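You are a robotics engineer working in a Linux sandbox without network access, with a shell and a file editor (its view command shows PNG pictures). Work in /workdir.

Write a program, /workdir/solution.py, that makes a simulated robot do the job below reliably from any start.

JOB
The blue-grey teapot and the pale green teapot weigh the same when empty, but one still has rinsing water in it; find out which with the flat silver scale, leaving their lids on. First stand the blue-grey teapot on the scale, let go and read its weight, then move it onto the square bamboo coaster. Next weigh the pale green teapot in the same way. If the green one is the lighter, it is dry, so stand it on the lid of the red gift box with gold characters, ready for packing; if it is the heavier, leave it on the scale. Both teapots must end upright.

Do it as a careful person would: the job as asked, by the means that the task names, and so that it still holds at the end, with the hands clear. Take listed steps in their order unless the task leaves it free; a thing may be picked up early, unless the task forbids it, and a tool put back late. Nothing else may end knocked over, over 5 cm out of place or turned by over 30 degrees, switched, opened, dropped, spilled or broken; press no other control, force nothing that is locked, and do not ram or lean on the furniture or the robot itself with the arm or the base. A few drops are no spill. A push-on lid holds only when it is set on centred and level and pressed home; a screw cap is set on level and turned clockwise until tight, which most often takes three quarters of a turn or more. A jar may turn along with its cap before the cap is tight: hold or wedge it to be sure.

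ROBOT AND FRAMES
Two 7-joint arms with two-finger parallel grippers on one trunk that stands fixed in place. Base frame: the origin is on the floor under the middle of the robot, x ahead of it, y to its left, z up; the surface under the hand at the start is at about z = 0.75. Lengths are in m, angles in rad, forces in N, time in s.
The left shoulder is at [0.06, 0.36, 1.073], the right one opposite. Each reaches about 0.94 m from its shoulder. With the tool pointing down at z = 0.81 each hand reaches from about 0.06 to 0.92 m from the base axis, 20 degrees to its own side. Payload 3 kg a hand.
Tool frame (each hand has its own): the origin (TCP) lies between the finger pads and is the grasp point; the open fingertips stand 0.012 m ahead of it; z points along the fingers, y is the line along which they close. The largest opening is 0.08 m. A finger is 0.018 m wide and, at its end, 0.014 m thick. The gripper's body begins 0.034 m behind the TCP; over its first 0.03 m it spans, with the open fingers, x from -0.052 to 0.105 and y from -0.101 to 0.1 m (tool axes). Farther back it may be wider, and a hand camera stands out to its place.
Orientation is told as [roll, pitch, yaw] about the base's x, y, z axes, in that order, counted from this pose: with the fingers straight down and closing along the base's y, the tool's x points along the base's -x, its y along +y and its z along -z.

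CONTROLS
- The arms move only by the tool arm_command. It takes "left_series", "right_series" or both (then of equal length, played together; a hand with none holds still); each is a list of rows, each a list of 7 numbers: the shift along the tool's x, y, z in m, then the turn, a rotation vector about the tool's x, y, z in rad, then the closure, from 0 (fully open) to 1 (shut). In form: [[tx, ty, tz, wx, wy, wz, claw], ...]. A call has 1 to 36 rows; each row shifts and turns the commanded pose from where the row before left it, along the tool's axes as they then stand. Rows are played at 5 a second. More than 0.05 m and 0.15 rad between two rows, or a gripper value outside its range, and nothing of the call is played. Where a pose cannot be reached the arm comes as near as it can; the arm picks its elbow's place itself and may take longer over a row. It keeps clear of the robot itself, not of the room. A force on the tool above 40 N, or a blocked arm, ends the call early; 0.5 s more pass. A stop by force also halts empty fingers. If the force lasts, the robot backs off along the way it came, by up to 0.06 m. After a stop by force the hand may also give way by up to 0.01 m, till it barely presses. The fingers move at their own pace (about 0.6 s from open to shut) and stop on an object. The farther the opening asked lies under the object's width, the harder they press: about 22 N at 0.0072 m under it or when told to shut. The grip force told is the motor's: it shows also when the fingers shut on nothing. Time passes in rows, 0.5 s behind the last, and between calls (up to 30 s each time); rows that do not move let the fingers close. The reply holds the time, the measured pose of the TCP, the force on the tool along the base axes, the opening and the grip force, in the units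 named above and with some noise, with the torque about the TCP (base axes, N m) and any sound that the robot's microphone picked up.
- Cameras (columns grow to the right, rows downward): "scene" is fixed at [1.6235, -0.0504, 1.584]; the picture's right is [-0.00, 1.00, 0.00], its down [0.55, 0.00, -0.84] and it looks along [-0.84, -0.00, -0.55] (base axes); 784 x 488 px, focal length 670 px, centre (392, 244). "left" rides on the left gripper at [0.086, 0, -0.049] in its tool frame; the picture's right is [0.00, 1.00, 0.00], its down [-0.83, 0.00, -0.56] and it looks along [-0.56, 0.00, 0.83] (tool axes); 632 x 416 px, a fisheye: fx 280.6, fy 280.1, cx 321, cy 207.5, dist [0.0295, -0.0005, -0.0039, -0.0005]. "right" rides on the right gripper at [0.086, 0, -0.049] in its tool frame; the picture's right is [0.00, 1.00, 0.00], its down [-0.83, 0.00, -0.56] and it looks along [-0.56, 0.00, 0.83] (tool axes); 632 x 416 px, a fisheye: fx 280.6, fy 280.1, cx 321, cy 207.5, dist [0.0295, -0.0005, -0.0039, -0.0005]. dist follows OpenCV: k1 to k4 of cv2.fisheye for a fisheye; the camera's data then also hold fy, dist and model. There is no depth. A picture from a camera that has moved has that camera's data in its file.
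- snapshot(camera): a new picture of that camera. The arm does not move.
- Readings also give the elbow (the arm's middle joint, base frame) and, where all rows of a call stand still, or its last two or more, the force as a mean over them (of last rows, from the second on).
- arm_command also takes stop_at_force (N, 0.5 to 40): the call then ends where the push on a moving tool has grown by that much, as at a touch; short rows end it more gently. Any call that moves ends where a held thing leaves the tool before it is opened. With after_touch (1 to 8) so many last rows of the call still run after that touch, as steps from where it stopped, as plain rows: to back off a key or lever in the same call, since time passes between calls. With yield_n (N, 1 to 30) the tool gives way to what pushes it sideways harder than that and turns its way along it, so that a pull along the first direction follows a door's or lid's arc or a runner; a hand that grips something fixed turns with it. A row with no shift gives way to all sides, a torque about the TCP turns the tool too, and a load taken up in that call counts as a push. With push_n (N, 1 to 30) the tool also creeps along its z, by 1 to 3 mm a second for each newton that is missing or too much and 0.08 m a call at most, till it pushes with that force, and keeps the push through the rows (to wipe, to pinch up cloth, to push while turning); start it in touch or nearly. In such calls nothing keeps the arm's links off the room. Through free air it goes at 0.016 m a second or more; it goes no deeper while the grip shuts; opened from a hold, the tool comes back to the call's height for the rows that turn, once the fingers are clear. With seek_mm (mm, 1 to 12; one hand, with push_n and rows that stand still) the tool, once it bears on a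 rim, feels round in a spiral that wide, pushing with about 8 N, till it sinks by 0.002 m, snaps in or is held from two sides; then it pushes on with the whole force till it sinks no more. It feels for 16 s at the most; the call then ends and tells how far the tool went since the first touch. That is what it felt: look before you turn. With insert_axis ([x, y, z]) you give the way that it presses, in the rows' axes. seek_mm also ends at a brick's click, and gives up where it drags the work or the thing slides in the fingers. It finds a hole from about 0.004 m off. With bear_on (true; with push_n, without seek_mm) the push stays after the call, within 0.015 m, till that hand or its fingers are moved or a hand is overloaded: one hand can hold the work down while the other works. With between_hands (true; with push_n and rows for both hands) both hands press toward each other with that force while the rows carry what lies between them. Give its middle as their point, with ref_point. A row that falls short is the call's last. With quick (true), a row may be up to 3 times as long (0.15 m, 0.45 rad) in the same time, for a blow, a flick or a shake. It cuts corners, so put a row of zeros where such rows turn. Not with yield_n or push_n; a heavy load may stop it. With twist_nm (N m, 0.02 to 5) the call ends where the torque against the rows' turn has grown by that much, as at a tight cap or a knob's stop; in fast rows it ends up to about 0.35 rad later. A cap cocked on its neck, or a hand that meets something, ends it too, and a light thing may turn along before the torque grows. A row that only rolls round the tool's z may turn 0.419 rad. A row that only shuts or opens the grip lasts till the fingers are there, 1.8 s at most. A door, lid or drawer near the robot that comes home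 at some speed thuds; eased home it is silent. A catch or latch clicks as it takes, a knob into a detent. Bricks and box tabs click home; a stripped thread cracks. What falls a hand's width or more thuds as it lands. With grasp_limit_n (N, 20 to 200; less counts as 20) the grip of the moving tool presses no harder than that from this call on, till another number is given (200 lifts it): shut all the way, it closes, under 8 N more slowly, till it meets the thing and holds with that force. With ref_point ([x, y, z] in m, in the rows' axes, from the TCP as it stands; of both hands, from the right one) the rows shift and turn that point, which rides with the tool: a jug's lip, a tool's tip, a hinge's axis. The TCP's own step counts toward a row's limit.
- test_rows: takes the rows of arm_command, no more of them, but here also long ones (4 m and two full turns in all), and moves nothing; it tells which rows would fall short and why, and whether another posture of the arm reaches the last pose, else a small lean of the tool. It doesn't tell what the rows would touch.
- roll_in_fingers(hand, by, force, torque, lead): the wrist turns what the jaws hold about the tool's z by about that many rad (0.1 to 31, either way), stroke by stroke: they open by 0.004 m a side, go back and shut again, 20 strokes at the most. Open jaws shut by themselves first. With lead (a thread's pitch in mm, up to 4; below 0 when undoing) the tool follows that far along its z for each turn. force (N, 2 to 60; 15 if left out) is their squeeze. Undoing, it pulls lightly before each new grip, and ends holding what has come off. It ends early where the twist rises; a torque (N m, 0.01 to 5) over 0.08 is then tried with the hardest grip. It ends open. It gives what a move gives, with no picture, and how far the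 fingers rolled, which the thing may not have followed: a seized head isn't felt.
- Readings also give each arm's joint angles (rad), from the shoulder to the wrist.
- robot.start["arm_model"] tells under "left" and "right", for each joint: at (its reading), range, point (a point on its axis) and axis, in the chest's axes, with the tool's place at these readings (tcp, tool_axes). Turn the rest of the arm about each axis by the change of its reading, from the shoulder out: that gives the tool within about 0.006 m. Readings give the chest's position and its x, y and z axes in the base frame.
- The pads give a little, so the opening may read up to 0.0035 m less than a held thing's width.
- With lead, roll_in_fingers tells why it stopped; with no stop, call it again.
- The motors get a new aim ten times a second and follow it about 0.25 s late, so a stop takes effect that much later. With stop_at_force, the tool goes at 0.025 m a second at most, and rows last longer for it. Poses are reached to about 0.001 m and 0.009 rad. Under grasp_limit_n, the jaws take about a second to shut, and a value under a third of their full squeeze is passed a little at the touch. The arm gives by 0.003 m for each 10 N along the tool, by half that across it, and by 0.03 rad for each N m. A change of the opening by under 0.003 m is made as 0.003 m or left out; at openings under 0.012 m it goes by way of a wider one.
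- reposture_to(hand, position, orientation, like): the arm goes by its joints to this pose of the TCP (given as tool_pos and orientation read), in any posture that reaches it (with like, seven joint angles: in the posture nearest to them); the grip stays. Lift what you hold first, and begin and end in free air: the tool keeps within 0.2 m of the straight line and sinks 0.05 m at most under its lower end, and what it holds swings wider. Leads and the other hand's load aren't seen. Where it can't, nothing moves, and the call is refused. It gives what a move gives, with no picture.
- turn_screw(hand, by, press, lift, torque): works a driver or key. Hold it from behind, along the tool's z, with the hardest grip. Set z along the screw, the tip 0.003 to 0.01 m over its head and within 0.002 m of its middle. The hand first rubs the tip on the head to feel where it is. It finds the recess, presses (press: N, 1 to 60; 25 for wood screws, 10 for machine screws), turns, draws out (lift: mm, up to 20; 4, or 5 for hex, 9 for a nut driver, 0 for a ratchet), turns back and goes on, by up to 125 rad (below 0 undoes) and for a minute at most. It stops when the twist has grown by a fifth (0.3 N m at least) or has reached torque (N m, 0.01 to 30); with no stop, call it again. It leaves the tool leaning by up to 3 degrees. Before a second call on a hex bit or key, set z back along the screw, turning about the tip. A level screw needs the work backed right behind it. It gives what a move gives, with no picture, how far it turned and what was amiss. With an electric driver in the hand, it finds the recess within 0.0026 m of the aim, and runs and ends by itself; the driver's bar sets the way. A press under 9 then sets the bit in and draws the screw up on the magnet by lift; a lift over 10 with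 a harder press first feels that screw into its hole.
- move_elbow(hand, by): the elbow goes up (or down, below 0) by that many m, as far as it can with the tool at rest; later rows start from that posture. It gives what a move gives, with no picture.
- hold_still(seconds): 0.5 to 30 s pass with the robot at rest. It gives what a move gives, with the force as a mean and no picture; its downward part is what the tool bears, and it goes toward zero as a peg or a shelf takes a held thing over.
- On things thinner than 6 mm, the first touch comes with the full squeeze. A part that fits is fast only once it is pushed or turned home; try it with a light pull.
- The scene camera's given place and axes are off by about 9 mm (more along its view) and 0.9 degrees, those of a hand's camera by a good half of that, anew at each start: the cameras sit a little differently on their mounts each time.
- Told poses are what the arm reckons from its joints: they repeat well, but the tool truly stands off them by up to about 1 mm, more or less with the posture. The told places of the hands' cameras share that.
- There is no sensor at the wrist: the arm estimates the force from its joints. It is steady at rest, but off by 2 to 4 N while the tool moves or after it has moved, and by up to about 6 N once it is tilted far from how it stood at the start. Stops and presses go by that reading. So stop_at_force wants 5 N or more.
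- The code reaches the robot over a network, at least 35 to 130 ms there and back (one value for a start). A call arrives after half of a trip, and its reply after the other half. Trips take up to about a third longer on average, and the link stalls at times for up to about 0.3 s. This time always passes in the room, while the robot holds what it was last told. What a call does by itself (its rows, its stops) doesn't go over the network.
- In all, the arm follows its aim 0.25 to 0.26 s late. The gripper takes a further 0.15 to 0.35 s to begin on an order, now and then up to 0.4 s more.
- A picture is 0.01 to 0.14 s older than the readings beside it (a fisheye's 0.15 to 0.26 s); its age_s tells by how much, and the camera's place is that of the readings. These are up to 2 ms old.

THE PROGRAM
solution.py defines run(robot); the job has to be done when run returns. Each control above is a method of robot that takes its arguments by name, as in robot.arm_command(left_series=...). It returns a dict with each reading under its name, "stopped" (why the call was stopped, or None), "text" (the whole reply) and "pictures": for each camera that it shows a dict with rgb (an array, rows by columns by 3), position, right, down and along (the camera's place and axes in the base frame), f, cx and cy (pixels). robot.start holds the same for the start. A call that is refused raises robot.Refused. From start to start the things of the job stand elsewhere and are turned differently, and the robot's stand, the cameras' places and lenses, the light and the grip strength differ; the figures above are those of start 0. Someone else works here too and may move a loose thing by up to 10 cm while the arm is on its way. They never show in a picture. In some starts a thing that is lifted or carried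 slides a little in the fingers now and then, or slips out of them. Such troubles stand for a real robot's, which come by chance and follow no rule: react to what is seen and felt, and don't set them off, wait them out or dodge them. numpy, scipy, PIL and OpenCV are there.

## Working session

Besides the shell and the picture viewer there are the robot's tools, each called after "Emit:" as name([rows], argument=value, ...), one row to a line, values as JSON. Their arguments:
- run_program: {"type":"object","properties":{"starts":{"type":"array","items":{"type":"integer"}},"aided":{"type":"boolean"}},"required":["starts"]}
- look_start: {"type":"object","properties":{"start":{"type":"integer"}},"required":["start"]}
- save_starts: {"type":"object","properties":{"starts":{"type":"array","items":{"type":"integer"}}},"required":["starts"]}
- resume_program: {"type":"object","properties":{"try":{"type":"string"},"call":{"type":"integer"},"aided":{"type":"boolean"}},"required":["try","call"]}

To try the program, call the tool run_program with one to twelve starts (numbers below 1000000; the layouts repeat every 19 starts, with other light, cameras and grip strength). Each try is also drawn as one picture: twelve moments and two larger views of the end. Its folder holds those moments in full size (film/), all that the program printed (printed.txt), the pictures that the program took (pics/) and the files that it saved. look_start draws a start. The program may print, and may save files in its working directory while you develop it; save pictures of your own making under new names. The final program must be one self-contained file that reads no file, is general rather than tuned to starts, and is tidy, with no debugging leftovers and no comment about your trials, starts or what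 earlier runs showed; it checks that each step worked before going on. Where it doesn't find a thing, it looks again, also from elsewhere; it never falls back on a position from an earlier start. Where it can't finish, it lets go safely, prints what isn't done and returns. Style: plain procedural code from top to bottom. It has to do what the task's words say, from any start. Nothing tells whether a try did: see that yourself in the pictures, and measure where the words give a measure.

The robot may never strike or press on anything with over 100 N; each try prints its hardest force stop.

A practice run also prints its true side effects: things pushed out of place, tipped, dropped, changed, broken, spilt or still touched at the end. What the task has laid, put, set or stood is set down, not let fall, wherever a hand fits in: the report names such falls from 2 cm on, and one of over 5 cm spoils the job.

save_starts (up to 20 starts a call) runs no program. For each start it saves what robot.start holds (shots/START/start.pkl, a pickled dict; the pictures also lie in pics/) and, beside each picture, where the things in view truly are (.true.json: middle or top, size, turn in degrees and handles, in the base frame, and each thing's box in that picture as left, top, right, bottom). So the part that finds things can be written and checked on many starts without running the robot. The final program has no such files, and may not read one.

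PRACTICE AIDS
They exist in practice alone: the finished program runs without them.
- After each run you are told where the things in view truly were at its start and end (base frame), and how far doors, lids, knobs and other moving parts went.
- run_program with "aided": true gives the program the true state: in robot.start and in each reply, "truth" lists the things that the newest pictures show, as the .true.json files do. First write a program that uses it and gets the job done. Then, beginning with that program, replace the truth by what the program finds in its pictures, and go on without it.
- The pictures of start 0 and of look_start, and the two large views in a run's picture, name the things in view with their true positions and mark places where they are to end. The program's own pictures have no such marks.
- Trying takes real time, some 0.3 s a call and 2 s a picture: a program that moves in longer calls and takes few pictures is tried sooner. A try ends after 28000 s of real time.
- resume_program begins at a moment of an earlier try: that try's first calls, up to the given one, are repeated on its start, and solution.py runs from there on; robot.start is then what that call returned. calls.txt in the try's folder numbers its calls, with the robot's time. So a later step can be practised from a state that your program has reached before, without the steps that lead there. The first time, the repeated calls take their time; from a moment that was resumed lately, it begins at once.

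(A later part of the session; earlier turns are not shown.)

```bash
cd /workdir && cat p1_see.py
```

```text
"""Weigh the blue-grey and the pale green teapot, and put each where it belongs.

The teapots are carried by the top of their handles. Everything is found with
the hand cameras, whose mounts are first calibrated on the finger pads.
"""
import itertools

import cv2
import numpy as np
from scipy.optimize import least_squares
from scipy.spatial.transform import Rotation

# The robot. Lengths are in m, angles in rad.
SIDE = {'left': 1, 'right': -1}
SHOULDER = np.array([0.06, 0.36, 1.073])
CAMERA_PLACE = np.array([0.086, 0.0, -0.049])
CAMERA_AXES = Rotation.from_euler('YZ', [-0.597, np.pi / 2]).as_matrix()    # right, down, along
PAD_OUTLINE = np.array([[0.0093, 0.043, 0.008], [0.0093, 0.0483, 0.008], [0.0093, 0.0483, -0.0062],
                        [-0.0093, 0.0483, -0.0062], [-0.0093, 0.043, -0.0062]])
WIDE_OPEN, AJAR, SHUT = 0.08, 0.028, 0.0
REACH_MARGIN = 0.008
SURVEYS = (((0.36, 0.53, 0.7), 0.2), ((0.3, 0.47, 0.64), 0.06), ((0.42, 0.58, 0.7), 0.36))

# Points on the underside of a hand, from the tool: towards the camera, across and up.
HAND_UNDERSIDE = np.array([(0.02, y, -0.03) for y in (-0.02, 0, 0.02)]
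                          + [(x, y, 0.026) for x in (-0.03, 0.03) for y in np.linspace(-0.105, 0.105, 7)]
                          + [(x, y, 0.04) for x in (0.07, 0.115) for y in (-0.025, 0.025)])

# A teapot is carried at a speed along x, y and z, clear of what lies below, and
# no lower than where the hand passes over everything. It stops above its goal.
CARRY_SPEED = (0.07, 0.07, 0.025)
CLEARANCE = 0.018
LOWEST_CARRY = 0.839
HOVER = 0.042

# The table and the things on it. A colour is (red over blue, green over the
# other two) on a log scale, counted from the colour of the table top. A place
# counts as moved when it is seen farther off than its slack, and a teapot may
# stand as far from its middle as its leeway.
TABLE = 0.75
TABLE_MIDDLE = np.array([0.6, 0.0])
TABLE_SPAN = np.array([0.44, 0.6])
TALLEST = 0.115
MAP_CELL = 0.005
SEAM_RADIUS = 0.0239
BODY_RADIUS = 0.0425
POT_HEIGHT = 0.076
POT_OUTLINE = np.array([0.07, *[0.048] * 5, 0.06, *[0.048] * 5])      # radii, from the handle round
HANDLE_ARC = np.array([(0.049, 0.049), (0.053, 0.048), (0.057, 0.046), (0.06, 0.043), (0.062, 0.04), (0.063, 0.036)])
POTS = {
    'blue-grey teapot': {'colour': (-0.27, -0.03), 'seam': 0.056, 'grip': (0.0495, 0.050)},
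    'pale green teapot': {'colour': (-0.29, 0.04), 'seam': 0.058, 'grip': (0.0515, 0.052)},
}
PLACES = {
    'scale': {'size': (0.22, 0.17), 'height': 0.018, 'colour': (-0.2, -0.02), 'spread': (0.13, 0.05),
              'least_score': 0.6, 'slack': 0.0, 'leeway': 0.028},
    'coaster': {'size': (0.075, 0.075), 'height': 0.007, 'colour': (0.5, 0.08), 'spread': (0.26, 0.1),
                'least_score': 0.28, 'slack': 0.004, 'leeway': 0.004},
    'gift box': {'size': (0.15, 0.2), 'height': 0.1, 'colour': (0.85, -0.45), 'spread': (0.6, 0.3),
                 'least_score': 0.35, 'slack': 0.02, 'leeway': 0.02},
}
PAN_AT = 0.018          # along the scale's turn, from its middle
DISPLAY_AT = -0.084
DISPLAY_SIZE = (0.023, 0.058)
DISPLAY_COLOUR = (-0.2, 0.05)
DIGIT_PITCH = 0.0113
DIGITS = [
    '   +###+     +##+     +####+    +####+       +##+  +#######    +###+   ########+  +####+    +####+  ',
    '  ######+   +####    +######+  +######+     +###+  ########   ######+  ########+ +#######  +######+ ',
    ' +##  ###  +#####    ###  ###  ##+  ###     ####+  ###       +##+ ###       +##  ###  +##+ ###  ### ',
    ' ##+  +##  ++ ###    ##+  +##  ++   +##    +#+##+  ##+       ##+            ##+  ##+  +##++##+  +##+',
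    ' ##+   ##+    ###         +##       ###   +## ##+  ##+++++   ##+ ++        +##   ###  +## +##+   ##+',
    ' ##+   ##+    ###        +###    ++###+   ##  ##+  #######+ +##+####+      ##+    ######+  ##+  +##+',
    ' ##+   ##+    ###       +###     +###+   +#+  ##+  ###++###++###++###     ###     ######+  ###++###+',
    ' ##+   ##+    ###      +###       ++### +##   ##+        ##++##+  +##+    ##+    ###  +##+  #######+',
    ' ##+   ##+    ###     +##+          +##+#########+       ### ##+   ##+   +##    +##+   ##+   ++  ##+',
    ' ##+  +##     ###    +##+     +##   +##+########## ++    ##+ ##+   ##+   ##+    +##+   ##+  +   +## ',
    ' +##+ ###     ###    ###+++++ +##+  ###+     +##+  ###  ###+ +##+ +##    ##+     ###  +##+ ### +### ',
    '  ######+  #########+########+ ########       ##+  +######+   ######+   +##+     +#######  +######  ',
    '   +##+    +#######++########+  +####+        ##    +####+     +###+    +##       ++###+    +###+   ',
]

# What the program has learnt so far in this run.
MOUNT = {}      # hand -> shift and turn of its camera, in the camera's axes
WOOD = {}       # hand -> colour and brightness of the table top in its camera
FOUND = {}      # name -> (middle of a teapot's foot or of a place's top, turn)
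ORDERED = {}    # hand -> the tool's frame that was last asked for
OPENING = {}    # hand -> the opening that was last asked for
NOW = {}        # the robot, its newest readings and the map of bare table


# ---------------------------------------------------------------- geometry

def heading(turn):
    """Level unit vectors that point along the given turns."""
    turn = np.asarray(turn, float)
    return np.stack([np.cos(turn), np.sin(turn), 0 * turn], -1)


def wrap(angle):
    return (angle + np.pi) % (2 * np.pi) - np.pi


def grid(middle, span, cell):
    """Points on the table top, up to span from the middle."""
    x, y = (m + cell * np.arange(-round(s / cell), round(s / cell) + 1)
            for m, s in zip(middle, np.broadcast_to(span, 2)))
    return np.stack(np.broadcast_arrays(x[:, None], y[None], TABLE), -1)


def beyond_edge(points, middle, turn, size):
    """How far points lie outside a level rectangle; below 0 inside it."""
    offset = points[..., :2] - middle[:2]
    return np.maximum(abs(offset @ heading(turn)[:2]) - size[0] / 2,
                      abs(offset @ heading(turn + np.pi / 2)[:2]) - size[1] / 2)


def distance_to(thing, points):
    """How far points lie beside a place or a teapot's body."""
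    if thing in PLACES:
        return beyond_edge(points, *FOUND[thing], PLACES[thing]['size'])
    return np.linalg.norm((points - FOUND[thing][0])[..., :2], axis=-1) - BODY_RADIUS


def floor_at(points):
    """Height of the surface that a teapot would stand on at these points."""
    floor = np.full(points.shape[:-1], TABLE)
    for place in PLACES.keys() & FOUND.keys():
        floor[distance_to(place, points) < 0] = FOUND[place][0][2]
    return floor


def peak(scores):
    return np.unravel_index(np.argmax(scores), scores.shape)


# ---------------------------------------------------------------- pictures

def tool_frame(hand, readings):
    axes = Rotation.from_euler('xyz', readings[hand + '_orientation']).as_matrix()
    return np.array(readings[hand + '_tool_pos'], float), axes * [-1, 1, -1]


def make_view(hand, picture, readings):
    """A hand camera's picture with its log colours and the tool's frame."""
    red, green, blue = np.moveaxis(np.log(picture['rgb'].astype(np.float32) + 8), -1, 0)
    return dict(picture, hand=hand, tool=tool_frame(hand, readings), opening=readings[hand + '_gripper_width'],
                tone=np.dstack([red - blue, green - (red + blue) / 2, (red + green + blue) / 3]))


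def tool_pixels(view, points, mount=None):
    """Where points that are given in the tool's frame lie in the fisheye picture."""
    mount = MOUNT[view['hand']] if mount is None else mount
    local = (points - CAMERA_PLACE - mount[:3]) @ (CAMERA_AXES @ Rotation.from_rotvec(mount[3:]).as_matrix())
    radius = np.hypot(local[..., 0], local[..., 1]) + 1e-9
    angle = np.minimum(np.arctan2(radius, local[..., 2]), 1.5)
    bent = angle * np.polyval([*view['dist'][::-1], 1], angle ** 2)
    return local[..., :2] * (bent / radius)[..., None] * [view['f'], view['fy']] + [view['cx'], view['cy']]


def pick(image, spots):
    """Values of an image at a table of pixel spots; NaN outside the image."""
    spots = spots.astype(np.float32)
    return cv2.remap(image, spots[..., 0], spots[..., 1], cv2.INTER_LINEAR, borderValue=(np.nan,) * 4)


def sample(view, layer, points):
    """Values of one of a view's layers at a table of base-frame points."""
    place, axes = view['tool']
    return pick(view[layer], tool_pixels(view, (points - place) @ axes))


def calibrate_mount(views):
    """The shift and turn of a camera with which the open pads' outline fits its pictures."""
    view = views[0]
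    light = cv2.GaussianBlur(np.exp(np.max([view['tone'][..., 2] for view in views], 0)), (0, 0), 0.7)
    edges = PAD_OUTLINE[:-1] + np.linspace(0.15, 0.85, 10)[:, None, None] * np.diff(PAD_OUTLINE, axis=0)
    pads = np.array([edges * [1, -1, 1], edges])
    mount = np.zeros(6)
    along = np.diff(tool_pixels(view, pads[:, [0, -1]], mount), axis=1)
    outward = along[..., ::-1] * [[[[-1, 1]]], [[[1, -1]]]] / np.linalg.norm(along, axis=-1, keepdims=True)

    def darkness(outlines, gap):
        outer, inner = (pick(light, (outlines + way * outward).reshape(len(outlines), -1, 2)) for way in (gap, -gap))
        return np.nan_to_num(np.tanh((outer - inner) / 50)).reshape(outlines.shape[:-1]).mean(2) @ [1, 2, 2, 1]

    def mount_for(outlines):
        return least_squares(lambda m: np.r_[(tool_pixels(view, pads, m) - outlines).mean((1, 2)).ravel() / 0.3,
                                             m[:3] / 0.005, m[3:] / 0.008], mount, x_scale=0.005).x

    shifts = 0.0017 * (np.indices((31, 31, 31)).reshape(3, -1).T - 15)
    outlines = tool_pixels(view, pads + shifts[:, None, None, None], mount)
    mount = mount_for(outlines[np.argmax(darkness(outlines, 3.5).sum(1))])
    for reach, gap in ((8, 2), (1.5, 1.2)):
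        outlines = tool_pixels(view, pads, mount) + grid((0, 0), reach, reach / 12)[..., :2].reshape(-1, 1, 1, 1, 2)
        mount = mount_for(outlines[np.argmax(darkness(outlines, gap), 0), [0, 1]])
    return mount


def wood_tone(views):
    """The commonest tone on the table top."""
    tones = np.concatenate([sample(view, 'tone', grid(TABLE_MIDDLE, (0.35, 0.35), 0.005)).reshape(-1, 3)
                            for view in views])
    tones = tones[np.isfinite(tones[:, 0])]
    wood = np.median(tones, 0)
    for _ in range(3):
        wood = np.median(tones[(abs(tones[:, 0] - wood[0]) < 0.25) & (tones[:, 2] > wood[2] - 0.3)], 0)
    return wood


def clean_view(view):
    """Count a view's tones from the table's, and blank the gripper and the lens's rim."""
    rows, columns = np.indices(view['tone'].shape[:2])
    hidden = (np.hypot(columns - view['cx'], rows - view['cy']) > 1.07 * view['f']).astype(np.uint8)
    half = view['opening'] / 2
    fingertip = [(x, half + y, z) for x in (-0.011, 0.011) for y in (-0.001, 0.014) for z in (-0.008, 0.01)]
    shank = [(x, half + y, z) for x in (-0.012, 0.012) for y, z in
             ((0.007, -0.005), (0.015, -0.005), (0.0, -0.034), (0.033, -0.034), (0.031, -0.022))]
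    parts = [np.array(part) * [1, side, 1] for part in (fingertip, shank) for side in (-1, 1)]
    parts += [np.array([(x, y + dy, z) for x in (-0.02, 0.03) for dy in (0, 0.02) for z in (-0.032, -0.05)])
              for y in np.arange(-0.11, 0.1, 0.02)]
    for part in parts:
        cv2.fillConvexPoly(hidden, cv2.convexHull(tool_pixels(view, part).astype(np.int32)), 1)
    view['tone'] -= WOOD[view['hand']]
    view['tone'][hidden > 0] = np.nan
    return view


def likeness(tones, colour, spread):
    """From 0 to 1, how well tones match a colour."""
    return np.exp(-0.5 * (((tones[..., :2] - colour) / spread) ** 2).sum(-1)).astype(np.float32)


def blend(views, maps, points):
    """Mean of the views' maps where they saw anything; nearer cameras count for more."""
    weights = np.array([np.isfinite(values) / ((points - view['position']) ** 2).sum(-1) ** 3
                        for view, values in zip(views, maps)])
    return ((np.nan_to_num(maps) * weights).sum(0) / (weights.sum(0) + 1e-9)).astype(np.float32)


def mean_over(values, shape):
    """Mean of a map over a shape that is centred on each of its cells in turn."""
    return cv2.filter2D(values, -1, (shape / shape.sum()).astype(np.float32), borderType=cv2.BORDER_CONSTANT)


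def contrast(like, beyond):
    """How well a shape, given by the distance in cells beyond its edge, stands out on a map."""
    inside = (mean_over(like, beyond < 0) + mean_over(like, abs(beyond + 1.5) < 1.5)) / 2
    return inside - mean_over(like, abs(beyond - 2) < 1.5)


# ---------------------------------------------------------------- finding things

def find_place(views, name, middle, span):
    """The best rectangle of a place's size and colour: its top's middle, its turn and a score.

    The scale is also known by its display, which lies opposite to its turn.
    """
    place = PLACES[name]
    size = place['size']
    cell = max(size) / 40
    points = grid(middle, span + max(size), cell) + [0, 0, place['height']]
    tones = [sample(view, 'tone', points) for view in views]
    like = blend(views, [likeness(tone, place['colour'], place['spread']) for tone in tones], points)
    green = blend(views, [likeness(tone, DISPLAY_COLOUR, (0.15, 0.03)) for tone in tones], points)
    stencil = grid((0, 0), 0.85 * max(size), cell)
    best = (None, None, -np.inf)
    for turn in np.arange(0, 2 * np.pi if name == 'scale' else np.pi, np.pi / 36):
        scores = contrast(like, beyond_edge(stencil, np.zeros(2), turn, size) / cell)
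        if name == 'scale':
            display = beyond_edge(stencil, DISPLAY_AT * heading(turn), turn, DISPLAY_SIZE) / cell
            scores += 0.5 * contrast(green, display)
        if scores.max() > best[2]:
            best = (points[peak(scores)], turn, scores.max())
    return best


def glaze(view, name, points):
    """From 0 to 1, how much these points look like a teapot's glaze."""
    tones = sample(view, 'tone', points)
    return likeness(tones, POTS[name]['colour'], (0.13, 0.045)) * np.clip((tones[..., 2] + 1.2) / 0.4, 0, 1)


def likely_pots(views, name):
    """Foot and turn of the round things of a teapot's colour and size, the likeliest first."""
    cell = 0.0025
    points = grid(TABLE_MIDDLE, TABLE_SPAN, cell) + [0, 0, 0.035]
    like = blend(views, [glaze(view, name, points) for view in views], points)
    radius = np.linalg.norm(grid((0, 0), 0.06, cell)[..., :2], axis=-1)
    scores = contrast(like, (radius - BODY_RADIUS) / cell)
    likely = []
    while len(likely) < 3 and scores.max() > 0.2:
        foot = points[peak(scores)] - [0, 0, 0.035]
        likely.append((foot, handle_turn(views, name, foot)[0]))
        scores[np.linalg.norm((points - foot)[..., :2], axis=-1) < 0.06] = 0
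    return likely


def find_pot(view, name, middle, span):
    """The best teapot in a close view, by its lid's round seam: its foot's middle and a score."""
    cell = 0.0005
    points = grid(middle, span + BODY_RADIUS, cell)
    points[..., 2] = floor_at(points) + POTS[name]['seam']
    light = sample(view, 'tone', points)[..., 2]
    lines = cv2.morphologyEx(cv2.GaussianBlur(np.nan_to_num(light), (0, 0), 1), cv2.MORPH_BLACKHAT,
                             cv2.getStructuringElement(cv2.MORPH_ELLIPSE, (9, 9)))
    lines = np.minimum(lines, 0.15) / 0.15
    radius = np.linalg.norm(grid((0, 0), 0.035, cell)[..., :2], axis=-1)
    scores = mean_over(lines, abs(radius - SEAM_RADIUS) < 0.0007)
    scores -= mean_over(lines, abs(abs(radius - SEAM_RADIUS) - 0.004) < 0.0015)
    scores *= mean_over(np.nan_to_num(glaze(view, name, points)), radius < 0.034)
    return points[peak(scores)] - [0, 0, POTS[name]['seam']], scores.max()


def handle_turn(views, name, foot, expected=None):
    """The direction in which a thin bar, as light as the body, stands out from a teapot, and how clearly.

    The far side counts for less, since there the spout can look like a handle.
    """
    turns = np.radians(np.arange(360))
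    out, across = heading(turns), heading(turns + np.pi / 2)[:, None]
    bar = foot + out[:, None] * HANDLE_ARC[:, :1] + HANDLE_ARC[:, 1:] * [0, 0, 1]
    maps = []
    for view in views:
        strips = np.array([sample(view, 'tone', bar + 0.001 * step * across) for step in range(-8, 9)])
        profile = strips.mean(2)
        middle, flanks = profile[5:-5].mean(0), [profile[:3].mean(0), profile[-3:].mean(0)]
        slopes = np.linalg.norm((profile[2:] - profile[:-2]) * [1, 2, 0.6], axis=-1)
        edges = np.minimum(slopes[2:6].max(0), slopes[-6:-2].max(0))
        edges += 0.7 * np.linalg.norm((middle - flanks) * [1, 2, 0.2], axis=-1).min(0)
        body = np.median(sample(view, 'tone', foot + 0.031 * out[None] + [0, 0, 0.05])[..., 2])
        edges *= np.exp(-8 * np.maximum(body - 0.3 - strips[6:-6, ..., 2].min((0, 2)), 0) ** 2)
        facing = out @ (view['position'] - foot) / np.linalg.norm(view['position'] - foot)
        maps.append(edges * likeness(middle, POTS[name]['colour'], (0.15, 0.06)) * (1 + 0.7 * facing))
    scores = blend(views, maps, bar[:, 0])
    scores = np.mean([np.roll(scores, shift) for shift in range(-2, 3)], 0)
    if expected is not None:
        scores *= np.where(abs(wrap(turns - expected)) < 0.25, 1, 0.6)
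    return turns[np.argmax(scores)], scores.max()


def map_bare_table(views):
    """For each cell of the table, whether two views show it within a wide patch of smooth wood or known things."""
    points = grid(TABLE_MIDDLE, TABLE_SPAN, MAP_CELL)
    known = np.any([distance_to(thing, points) < 0.014 for thing in FOUND], 0)
    votes = np.zeros(points.shape[:2])
    for view in views:
        tone = cv2.GaussianBlur(view['tone'], (0, 0), 1.5)
        slope = np.hypot(*np.gradient(tone[..., 2]))
        wood = (likeness(tone, (0.03, 0.005), (0.22, 0.06)) > 0.5) & (abs(tone[..., 2] + 0.33) < 0.57) & (slope < 0.03)
        wood = cv2.morphologyEx(wood.astype(np.uint8), cv2.MORPH_CLOSE, np.ones((3, 3)))
        view['wood'] = cv2.erode(wood, np.ones((3, 3))).astype(np.float32)
        bare = ((sample(view, 'wood', points) > 0.5) | known).astype(np.uint8)
        votes += cv2.morphologyEx(bare, cv2.MORPH_OPEN, cv2.getStructuringElement(cv2.MORPH_ELLIPSE, (13, 13)))
    return cv2.morphologyEx((votes >= 2).astype(np.uint8), cv2.MORPH_CLOSE, np.ones((3, 3)))


def read_display(view):
    """The three-digit weight on the scale's display, or None if it is not clearly legible."""
    middle, turn = FOUND['scale']
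    page = grid((0, 0), (0.02, 0.045), DIGIT_PITCH / 20)[..., :2]
    light = sample(view, 'tone', middle + DISPLAY_AT * heading(turn) - page @ heading([turn, turn + np.pi / 2]))[..., 2]
    light = cv2.GaussianBlur(np.exp(np.nan_to_num(light)), (0, 0), 0.7)
    ink = 1 - light / (cv2.morphologyEx(light, cv2.MORPH_CLOSE, np.ones((13, 13))) + 1e-6)
    font = np.array([[' +#'.index(mark) for mark in row] for row in DIGITS], np.float32)
    font = cv2.GaussianBlur(cv2.resize(font, None, fx=2, fy=2), (0, 0), 0.7)
    fits = np.array([cv2.dilate(cv2.matchTemplate(ink, glyph, cv2.TM_CCOEFF_NORMED), np.ones((3, 3)))
                     for glyph in np.hsplit(font, 10)])
    slots = np.array([fits[..., :-40], fits[..., 20:-20], fits[..., 40:]])
    row, column = peak(slots.max(1).sum(0))
    fits = slots[..., row, column]
    second, best = np.sort(fits)[:, -2:].T
    if best.min() > 0.78 and ((1 - second) / (1 - best)).min() > 1.4:
        return int(fits.argmax(1) @ [100, 10, 1])
    return None
```

```bash
cd /workdir && cat p2_move.py
```

```text
# ---------------------------------------------------------------- moving a hand
# A pose is (x, y, z, turn, tilt). The turn is the side on which the camera
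# stands; a tilt above 0 makes the fingers point towards that side.

def other(hand):
    return 'left' if hand == 'right' else 'right'


def hand_near(thing):
    return 'left' if FOUND[thing][0][1] > 0 else 'right'


def present_frame(hand):
    """The frame from which the next rows count: the measured one, unless the arm fell short."""
    place, axes = tool_frame(hand, NOW['readings'])
    if hand in ORDERED and np.linalg.norm(ORDERED[hand][0] - place) > 0.008:
        return ORDERED[hand]
    return place, axes


def present_pose(hand):
    place, axes = present_frame(hand)
    return np.r_[place, np.arctan2(axes[1, 0], axes[0, 0]), np.arcsin(axes[2, 0])]


def tool_axes(pose):
    return Rotation.from_euler('ZY', [pose[3], -pose[4]]).as_matrix() * [1, -1, -1]


def raised(pose, height):
    return pose + [0, 0, height, 0, 0]


def wrist_turn(hand, poses):
    """How far the arm's last joint stands from the middle of its range."""
    out = poses[..., :3] - SHOULDER * [1, SIDE[hand], 1]
    return wrap(poses[..., 3] - np.arctan2(out[..., 1], out[..., 0]) - np.pi + SIDE[hand] * np.pi / 4)


def reachable(hand, poses):
    """Whether the arm reaches all of these poses without being fully stretched, folded or twisted."""
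    poses = np.atleast_2d(poses)
    out = poses[:, :3] - SHOULDER * [1, SIDE[hand], 1]
    fingers = heading(poses[:, 3]) * np.sin(poses[:, 4:]) - np.cos(poses[:, 4:]) * [0, 0, 1]
    along = (out * fingers).sum(1)
    across = np.sqrt((out ** 2).sum(1) - along ** 2)
    return bool(np.all((np.hypot(along - 0.207, across - 0.088) < 0.7194 - REACH_MARGIN)
                       & (np.hypot(out[:, 0], out[:, 1]) > 0.28) & (abs(wrist_turn(hand, poses)) < 2.75)))


def route(hand, start, end, shares, pivot=0.0):
    """Poses on a way that is straight for the point lying pivot from the tool, opposite the camera."""
    ends = np.array([start, end], float)
    out = ends[:, :3] - SHOULDER * [1, SIDE[hand], 1]
    ends[1, 3] = ends[0, 3] + np.diff(wrist_turn(hand, ends) + np.arctan2(out[:, 1], out[:, 0]))[0]
    ends[:, :3] -= pivot * heading(ends[:, 3])
    poses = ends[0] + np.outer(shares, ends[1] - ends[0])
    poses[:, :3] += pivot * heading(poses[:, 3])
    return poses


def follow(hand, way, speed, **guard):
    """Ease the tool along a way of poses; False if it was stopped, fell short or lost its load."""
    steps = np.diff(way, axis=0)
    times = np.maximum(np.linalg.norm(steps[:, :3] / speed, axis=1), np.linalg.norm(steps[:, 3:], axis=1) / 0.65)
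    times = np.r_[0, np.cumsum(times + 1e-6)]
    calls = int(times[-1] * 5 // 31) + 1
    pace = np.convolve(np.ones(int(times[-1] * 5 / calls) + 1), np.ones(2 if guard else 4))
    place, axes = present_frame(hand)
    loaded = holding(hand)
    for call in range(calls):
        moments = times[-1] * (call + np.cumsum(pace) / pace.sum()) / calls
        rows = []
        for pose in np.transpose([np.interp(moments, times, column) for column in way.T]):
            turn = Rotation.from_matrix(axes.T @ tool_axes(pose)).as_rotvec()
            rows.append([*((pose[:3] - place) @ axes).tolist(), *turn.tolist(), 1 - OPENING[hand] / WIDE_OPEN])
            place, axes = pose[:3], tool_axes(pose)
        NOW['readings'] = NOW['robot'].arm_command(**{hand + '_series': rows}, **guard)
        ORDERED[hand] = place, axes
        if NOW['readings']['stopped']:
            del ORDERED[hand]
            return False
        if loaded and not holding(hand):
            return False
    return np.linalg.norm(tool_frame(hand, NOW['readings'])[0] - place) < 0.008


def move(hand, end, speed=0.2, **guard):
    return follow(hand, route(hand, present_pose(hand), end, (0, 1)), speed, **guard)


def set_opening(hand, opening):
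    if OPENING[hand] != opening:
        OPENING[hand] = opening
        NOW['readings'] = NOW['robot'].arm_command(**{hand + '_series': [[0] * 6 + [1 - opening / WIDE_OPEN]] * 4})


def holding(hand):
    return OPENING[hand] == SHUT and NOW['readings'][hand + '_gripper_width'] > 0.004


def travel(hand, pose):
    """Take an empty hand to a pose, rising over everything on the table first."""
    start = present_pose(hand)
    safe = max([TABLE + TALLEST] + [FOUND[name][0][2] + POT_HEIGHT for name in POTS if name in FOUND]) + 0.025
    if start[2] < safe - 0.003:
        move(hand, raised(start, safe - start[2]), 0.08)
    set_opening(hand, WIDE_OPEN)
    if not move(hand, raised(pose, max(safe - pose[2], 0))):
        raise RuntimeError(f'the {hand} arm was held up on its way')


def park(hand):
    pose = np.array([0.38, 0.48 * SIDE[hand], 1.05, np.pi, 0])
    if np.linalg.norm(present_pose(hand)[:3] - pose[:3]) > 0.02:
        travel(hand, pose)


# ---------------------------------------------------------------- looking

def snapshot(hand):
    NOW['readings'] = NOW['robot'].hold_still(seconds=0.5)
    return make_view(hand, NOW['robot'].snapshot(camera=hand)['pictures'][hand], NOW['readings'])


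def survey(ahead, aside):
    """Views of the whole table from both hands; the first ones also calibrate the cameras."""
    views = []
    for hand in SIDE:
        park(other(hand))
        own = []
        for x in ahead:
            travel(hand, np.array([x, aside * SIDE[hand], 1.08, np.pi, 0.3]))
            own.append(snapshot(hand))
        if hand not in MOUNT:
            MOUNT[hand] = calibrate_mount(own)
            WOOD[hand] = wood_tone(own)
        views += [clean_view(view) for view in own]
    return views


def spot_place(views, place, middle, span):
    """Whether these views show a place; if it is new or has moved, note where it is."""
    top, turn, score = find_place(views, place, middle, span)
    if score < PLACES[place]['least_score']:
        return False
    if place not in FOUND or np.linalg.norm(top - FOUND[place][0]) >= PLACES[place]['slack']:
        FOUND[place] = top, turn
    return True


def search_table(names):
    """Survey the table, from other viewpoints too if need be, until all these things are found."""
    missing = list(names)
    for ahead, aside in SURVEYS:
        views = survey(ahead, aside)
        for name in list(missing):
            if name in PLACES:
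                found = spot_place(views, name, TABLE_MIDDLE, TABLE_SPAN)
            else:
                NOW[name] = found = likely_pots(views, name)
                FOUND.update({name: pot for pot in found[:1]})
            if found:
                missing.remove(name)
        if not missing:
            NOW['bare'] = map_bare_table(views)
            return
    raise RuntimeError('I cannot find the ' + ' or the '.join(missing))


def look_at(hand, target, turn, distance=0.18, tilt=0.3):
    """A close view of a point, as nearly from the given side and with the given hand as can be."""
    options = []
    for arm in SIDE:
        for swing in np.arange(-6, 7) * np.pi / 6:
            for lean in np.arange(-0.3, 0.5, 0.15):
                pose = np.r_[target, turn + swing, lean]
                pose[:3] -= tool_axes(pose) @ (CAMERA_PLACE + distance * CAMERA_AXES[:, 2])
                if reachable(arm, pose):
                    options.append((abs(swing) + 0.8 * abs(lean - tilt) + 1.5 * (arm != hand), arm, pose))
    if not options:
        raise RuntimeError('something that I need is out of reach')
    _, hand, pose = min(options, key=lambda option: option[0])
    park(other(hand))
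    travel(hand, pose)
    return clean_view(snapshot(hand))


def locate_place(place):
    """See that an empty place is still where it was, or else find it again."""
    top = FOUND[place][0]
    view = look_at(hand_near(place), top, np.pi, 0.12 + max(PLACES[place]['size']))
    if not spot_place([view], place, top, 0.11):
        search_table([place])


def spot_pot(hand, name, guess, swing=0.0, distance=0.18):
    """Look for an upright, lidded teapot near a guess; note it and return the view, or None."""
    foot, turn = guess
    view = look_at(hand, foot + [0, 0, POTS[name]['seam']], turn + swing, distance)
    seen, score = find_pot(view, name, foot, 0.13)
    if score < 0.24:
        return None
    expected = turn if np.linalg.norm(seen - foot) < 0.008 else None
    FOUND[name] = seen, handle_turn([view], name, seen, expected)[0]
    return view


def locate_pot(hand, name):
    """A close view of a teapot: where it should be, or else wherever a survey suggests."""
    view = spot_pot(hand, name, FOUND[name]) or spot_pot(hand, name, FOUND[name], 0.8, 0.24)
    if not view:
        search_table([name])
        for guess in NOW[name]:
            view = view or spot_pot(hand, name, guess)
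    if not view:
        raise RuntimeError(f'I cannot find the {name} upright and with its lid on')
    return view


# ---------------------------------------------------------------- planning a carry

def map_tops(name):
    """For each cell of the table, how high things other than the named teapot may stand there."""
    points = grid(TABLE_MIDDLE, TABLE_SPAN, MAP_CELL)
    known = NOW['bare'] > 0
    tops = np.full(known.shape, TABLE)
    for thing, (middle, _) in FOUND.items():
        near = distance_to(thing, points) < (0.022 if thing in PLACES else 0.032)
        top = TABLE if thing == name else middle[2] + POT_HEIGHT * (thing in POTS)
        known |= near
        tops[near] = np.maximum(tops[near], top)
    return np.where(known, tops, TABLE + TALLEST)


def tops_at(points):
    cells = np.round((points[..., :2] - TABLE_MIDDLE + TABLE_SPAN) / MAP_CELL).astype(int)
    cells = np.clip(cells, 0, np.array(NOW['tops'].shape) - 1)
    return NOW['tops'][cells[..., 0], cells[..., 1]]


def grip_pose(name, foot, turn, tilt):
    """The pose in which the pads hold the top of a teapot's handle."""
    out, up = POTS[name]['grip']
    return np.r_[foot + out * heading(turn) + [0, 0, up], turn, tilt]


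def tops_under_pot(name, poses, size):
    """How high things may stand under the outline, scaled to this size, of a teapot held in these poses."""
    turns = poses[:, None, 3]
    rim = size * POT_OUTLINE[:, None] * heading(turns + np.arange(12) * np.pi / 6)
    return tops_at(poses[:, None, :3] - POTS[name]['grip'][0] * heading(turns) + rim)


def crowding(name, pose):
    """How much the hand and its teapot may be in the way of other things in this pose."""
    points = pose[:3] + HAND_UNDERSIDE @ np.vstack([heading(pose[3] + np.array([0, np.pi / 2])), [0, 0, 1]])
    overlaps = np.r_[tops_at(points) + 0.008 - points[:, 2],
                     tops_under_pot(name, pose[None], 1)[0] + POTS[name]['grip'][1] - pose[2]]
    return np.maximum(overlaps, 0).sum()


def low_way(hand, name, start, end, bows=(0,)):
    """The way on which a held teapot hangs lowest and keeps clear of things; None if none is in reach.

    The ways that are tried bow aside by each of the given amounts in their first and in their second half.
    """
    out, up = POTS[name]['grip']
    shares = np.linspace(0, 1, 70)
    straight = route(hand, start, end, shares, out)
    aside = heading(np.arctan2(end[0] - start[0], start[1] - end[1]))
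    best = (np.inf, None)
    for first, second in itertools.product(bows, repeat=2):
        way = straight.copy()
        way[:, :3] += np.outer(4 * shares * (1 - shares) * (first + (second - first) * shares), aside)
        along = np.r_[0, np.cumsum(np.linalg.norm(np.diff(way[:, :2], axis=0), axis=1))]
        inner, outline, around = (tops_under_pot(name, way, size) for size in (0.5, 1, 1.5))
        need = np.maximum(np.maximum(inner, outline).max(1) + CLEARANCE + up, LOWEST_CARRY)
        need[[0, -1]] = np.maximum(need[[0, -1]], [start[2], end[2]])
        way[:, 2] = (need - 2 * np.maximum(abs(along[:, None] - along) - 0.01, 0)).max(1)
        risk = (way[:, 2] - up - TABLE) ** 2 + 0.05 * np.maximum(around + up - way[:, 2:3], 0).sum(1)
        way = np.vstack([straight[0], way, straight[-1]])
        cost = np.linalg.norm(np.diff(way[:-1, :3], axis=0), axis=1) @ risk
        if cost < best[0] and reachable(hand, way):
            best = (cost, way)
    return best[1]


def ways_to(hand, name, start, goal):
    """(cost, hand, start, end) for each handle direction in which a teapot can be stood at the goal."""
    for turn in np.arange(24) * np.pi / 12:
        end = grip_pose(name, goal, turn, start[4])
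        way = low_way(hand, name, start, raised(end, HOVER))
        if way is not None and reachable(hand, end):
            strain = abs(way[-1, 3] - way[0, 3]) + 2 * max(abs(wrist_turn(hand, end)) - 2, 0)
            yield 10 * crowding(name, end) + 3 * start[4] + 0.05 * strain, hand, start, end


def goal_on(place):
    top, turn = FOUND[place]
    return top + PAN_AT * heading(turn) * (place == 'scale')


def ways_onto(hand, name, start, place):
    """Ways to the middle of a place or, at a cost, to a spot on it that is nearer to the arm."""
    goal = goal_on(place)
    nearer = (SHOULDER * [1, SIDE[hand], 1] - goal) * [1, 1, 0]
    for shift in np.linspace(0, PLACES[place]['leeway'], 3):
        for cost, *way in ways_to(hand, name, start, goal + shift * nearer / np.linalg.norm(nearer)):
            yield cost + 30 * shift, *way


def ways_to_relay(hand, name, start, place):
    """Ways to a roomy spot of bare table at which the other hand can take a teapot over."""
    points = grid(TABLE_MIDDLE, TABLE_SPAN, MAP_CELL)
    room = cv2.distanceTransform((NOW['tops'] == TABLE).astype(np.uint8), cv2.DIST_L2, 5) * MAP_CELL
    reach = np.array([np.linalg.norm((points - SHOULDER * [1, side, 1])[..., :2], axis=-1) for side in (1, -1)])
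    fit = (room > 0.065) & (reach.max(0) < 0.75) & (reach.min(0) > 0.35)
    detour = np.linalg.norm(points - start[:3], axis=-1) + np.linalg.norm(points - goal_on(place), axis=-1)
    scores = np.minimum(room, 0.085) - 0.1 * detour
    while fit.any():
        spot = points[peak(np.where(fit, scores, -np.inf))]
        ways = [way for way in ways_to(hand, name, start, spot) if reachable(other(hand), way[-1] * [1, 1, 1, 1, 0])]
        if ways:
            return ways
        fit &= np.linalg.norm(points - spot, axis=-1) > 0.05
    return []


def plan_carry(near_hand, name, place):
    """Hand, grip pose, end pose and place; the place is None for a relay, where no arm reaches both."""
    NOW['tops'] = map_tops(name)
    starts = {}
    for hand in SIDE:
        for tilt in np.linspace(0.45, 0, 19):
            start = grip_pose(name, *FOUND[name], tilt)
            if reachable(hand, [start, raised(start, 0.13)]):
                starts[hand] = start
    ways = [(*way, place) for hand in starts for way in ways_onto(hand, name, starts[hand], place)]
    ways = ways or [(*way, None) for hand in starts for way in ways_to_relay(hand, name, starts[hand], place)]
    if not ways:
        raise RuntimeError(f'no hand can take the {name} to the {place}')
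    return min(ways, key=lambda way: way[0] + 0.1 * (way[1] != near_hand))[1:]


# ---------------------------------------------------------------- handling a teapot

def take_handle(hand, name, pose):
    """Check from just above that the teapot and its handle are still there, then close the pads on it."""
    travel(hand, raised(pose, 0.085))
    foot, turn = FOUND[name]
    view = clean_view(snapshot(hand))
    seen, score = find_pot(view, name, foot, 0.005)
    if score < 0.1 or np.linalg.norm(seen - foot) > 0.005:
        return False
    FOUND[name] = foot, handle_turn([view], name, seen)[0]
    if abs(wrap(FOUND[name][1] - turn)) > 0.1:
        return False
    pose = pose + np.r_[(seen - foot) / 2, 0, 0]
    set_opening(hand, AJAR)
    move(hand, raised(pose, 0.045), 0.06)
    if not (move(hand, raised(pose, 0.012), 0.02, stop_at_force=7) and move(hand, pose, 0.008, stop_at_force=6)):
        if present_pose(hand)[2] > pose[2] + 0.009:
            return False
        move(hand, raised(present_pose(hand), 0.001), 0.008)
    set_opening(hand, SHUT)
    if 0.0075 < NOW['readings'][hand + '_gripper_width'] < 0.0125:
        return True
    set_opening(hand, AJAR)
    return False


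def set_down(hand, expected=TABLE):
    """Lower the held teapot until it stands, then let go.

    A touch above the expected height of the tool counts only when the teapot sinks no farther.
    """
    pose = present_pose(hand)
    for _ in range(6):
        before = present_pose(hand)[2]
        if holding(hand):
            move(hand, raised(pose, TABLE + 0.035 - pose[2]), 0.012, stop_at_force=5)
        if not expected + 0.004 < present_pose(hand)[2] < before - 0.003:
            break
    set_opening(hand, AJAR)


def hover(hand, name, pose, sag):
    """Carry the held teapot, which hangs lower than usual by sag, to a pose; False if it did not get there."""
    way = low_way(hand, name, raised(present_pose(hand), -sag), pose, np.linspace(-0.36, 0.36, 19))
    return way is not None and holding(hand) and follow(hand, raised(way, sag), CARRY_SPEED)


def carry(hand, name, end, place):
    """Carry the gripped teapot over its goal, check that the place is there and set it down.

    A place that has moved is followed. If it is not seen, even from higher up, the teapot is taken back.
    """
    out, up = POTS[name]['grip']
    start = present_pose(hand)
    sag = start[2] - FOUND[name][0][2] - up
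    height = HOVER
    for _ in range(4):
        if not hover(hand, name, raised(end, height), sag):
            break
        if place:
            goal = goal_on(place)
            if not spot_place([clean_view(snapshot(hand))], place, goal, 0.11):
                height = 2 * HOVER
                continue
            if np.linalg.norm(goal_on(place) - goal) > PLACES[place]['leeway'] / 2:
                NOW['tops'] = map_tops(name)
                ways = list(ways_onto(hand, name, present_pose(hand), place))
                if not ways:
                    break
                end, height = min(ways, key=lambda way: way[0])[-1], HOVER
                continue
        set_down(hand, end[2] + sag)
        break
    if holding(hand):
        hover(hand, name, raised(start, CLEARANCE), sag)
        set_down(hand, start[2])
        FOUND.pop(place, None)
    if OPENING[hand] == SHUT:
        print(f'The {name} slipped out of the fingers.')
        NOW['readings'] = NOW['robot'].hold_still(seconds=2)
    pose = present_pose(hand)
    foot = pose[:3] - out * heading(pose[3])
    FOUND[name] = np.r_[foot[:2], floor_at(foot[None])], pose[3]


def put_pot(name, place):
    """Move a teapot until it is seen standing on the place; return the hand that is near it."""
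    hand = hand_near(name)
    for _ in range(10):
        view = locate_pot(hand, name)
        if place not in FOUND:
            search_table([place])
            continue
        hand = view['hand']
        if np.linalg.norm((FOUND[name][0] - goal_on(place))[:2]) < 0.06:
            spot_place([view], place, goal_on(place), 0.1)
        if np.linalg.norm(FOUND[name][0] - goal_on(place)) < PLACES[place]['leeway'] + 0.009:
            return hand
        hand, start, end, target = plan_carry(hand, name, place)
        if hand == view['hand'] and take_handle(hand, name, start):
            carry(hand, name, end, target)
    raise RuntimeError(f'I could not get the {name} onto the {place}')


def weigh(name):
    """Stand a teapot on the scale and read the display until two views agree."""
    locate_place('scale')
    hand = put_pot(name, 'scale')
    weights = []
    for swing, tilt in ((0, 0.3), (0.3, 0.15), (-0.4, 0.3), (0.8, 0), (-0.8, 0.45), (0, -0.15)):
        middle, turn = FOUND['scale']
        view = look_at(hand, middle + DISPLAY_AT * heading(turn) + [0, 0, 0.04], turn + np.pi + swing, 0.17, tilt)
        spot_place([view], 'scale', middle, 0.1)
        weight = read_display(view)
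        if weight and any(abs(weight - earlier) <= 1 for earlier in weights):
            print(f'The {name} weighs {weight} g.')
            return weight
        weights += [weight] if weight else []
    raise RuntimeError(f'I cannot read the weight of the {name}')


def withdraw():
    """Set down whatever is held, and take both hands clear."""
    for hand in sorted(SIDE, key=lambda hand: present_pose(hand)[2]):
        if holding(hand):
            set_down(hand)
        park(hand)


def run(robot):
    for memory in (MOUNT, WOOD, FOUND, ORDERED, NOW):
        memory.clear()
    NOW.update(robot=robot, readings=robot.start)
    OPENING.update(left=WIDE_OPEN, right=WIDE_OPEN)
    blue, green = POTS
    to_do = [f'weigh the {blue}', 'move it onto the coaster', f'weigh the {green}', 'pack it if it is dry',
             f'check that the {blue} is still on the coaster']
    try:
        search_table([*PLACES, *POTS])
        blue_weight = weigh(blue)
        to_do.pop(0)
        locate_place('coaster')
        put_pot(blue, 'coaster')
        to_do.pop(0)
        green_weight = weigh(green)
        to_do.pop(0)
        if abs(green_weight - blue_weight) < 3:
            raise RuntimeError('the teapots weigh the same')
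        if green_weight < blue_weight:
            locate_place('gift box')
            put_pot(green, 'gift box')
            print(f'The {green} is dry and stands on the gift box.')
        else:
            print(f'The {green} holds the water and stays on the scale.')
        to_do.pop(0)
        put_pot(blue, 'coaster')
    except (RuntimeError, robot.Refused) as trouble:
        print(f'Stopped: {trouble}. Not done: {"; ".join(to_do)}.')
    try:
        withdraw()
    except (RuntimeError, robot.Refused) as trouble:
        print(f'The hands are not clear: {trouble}.')
```

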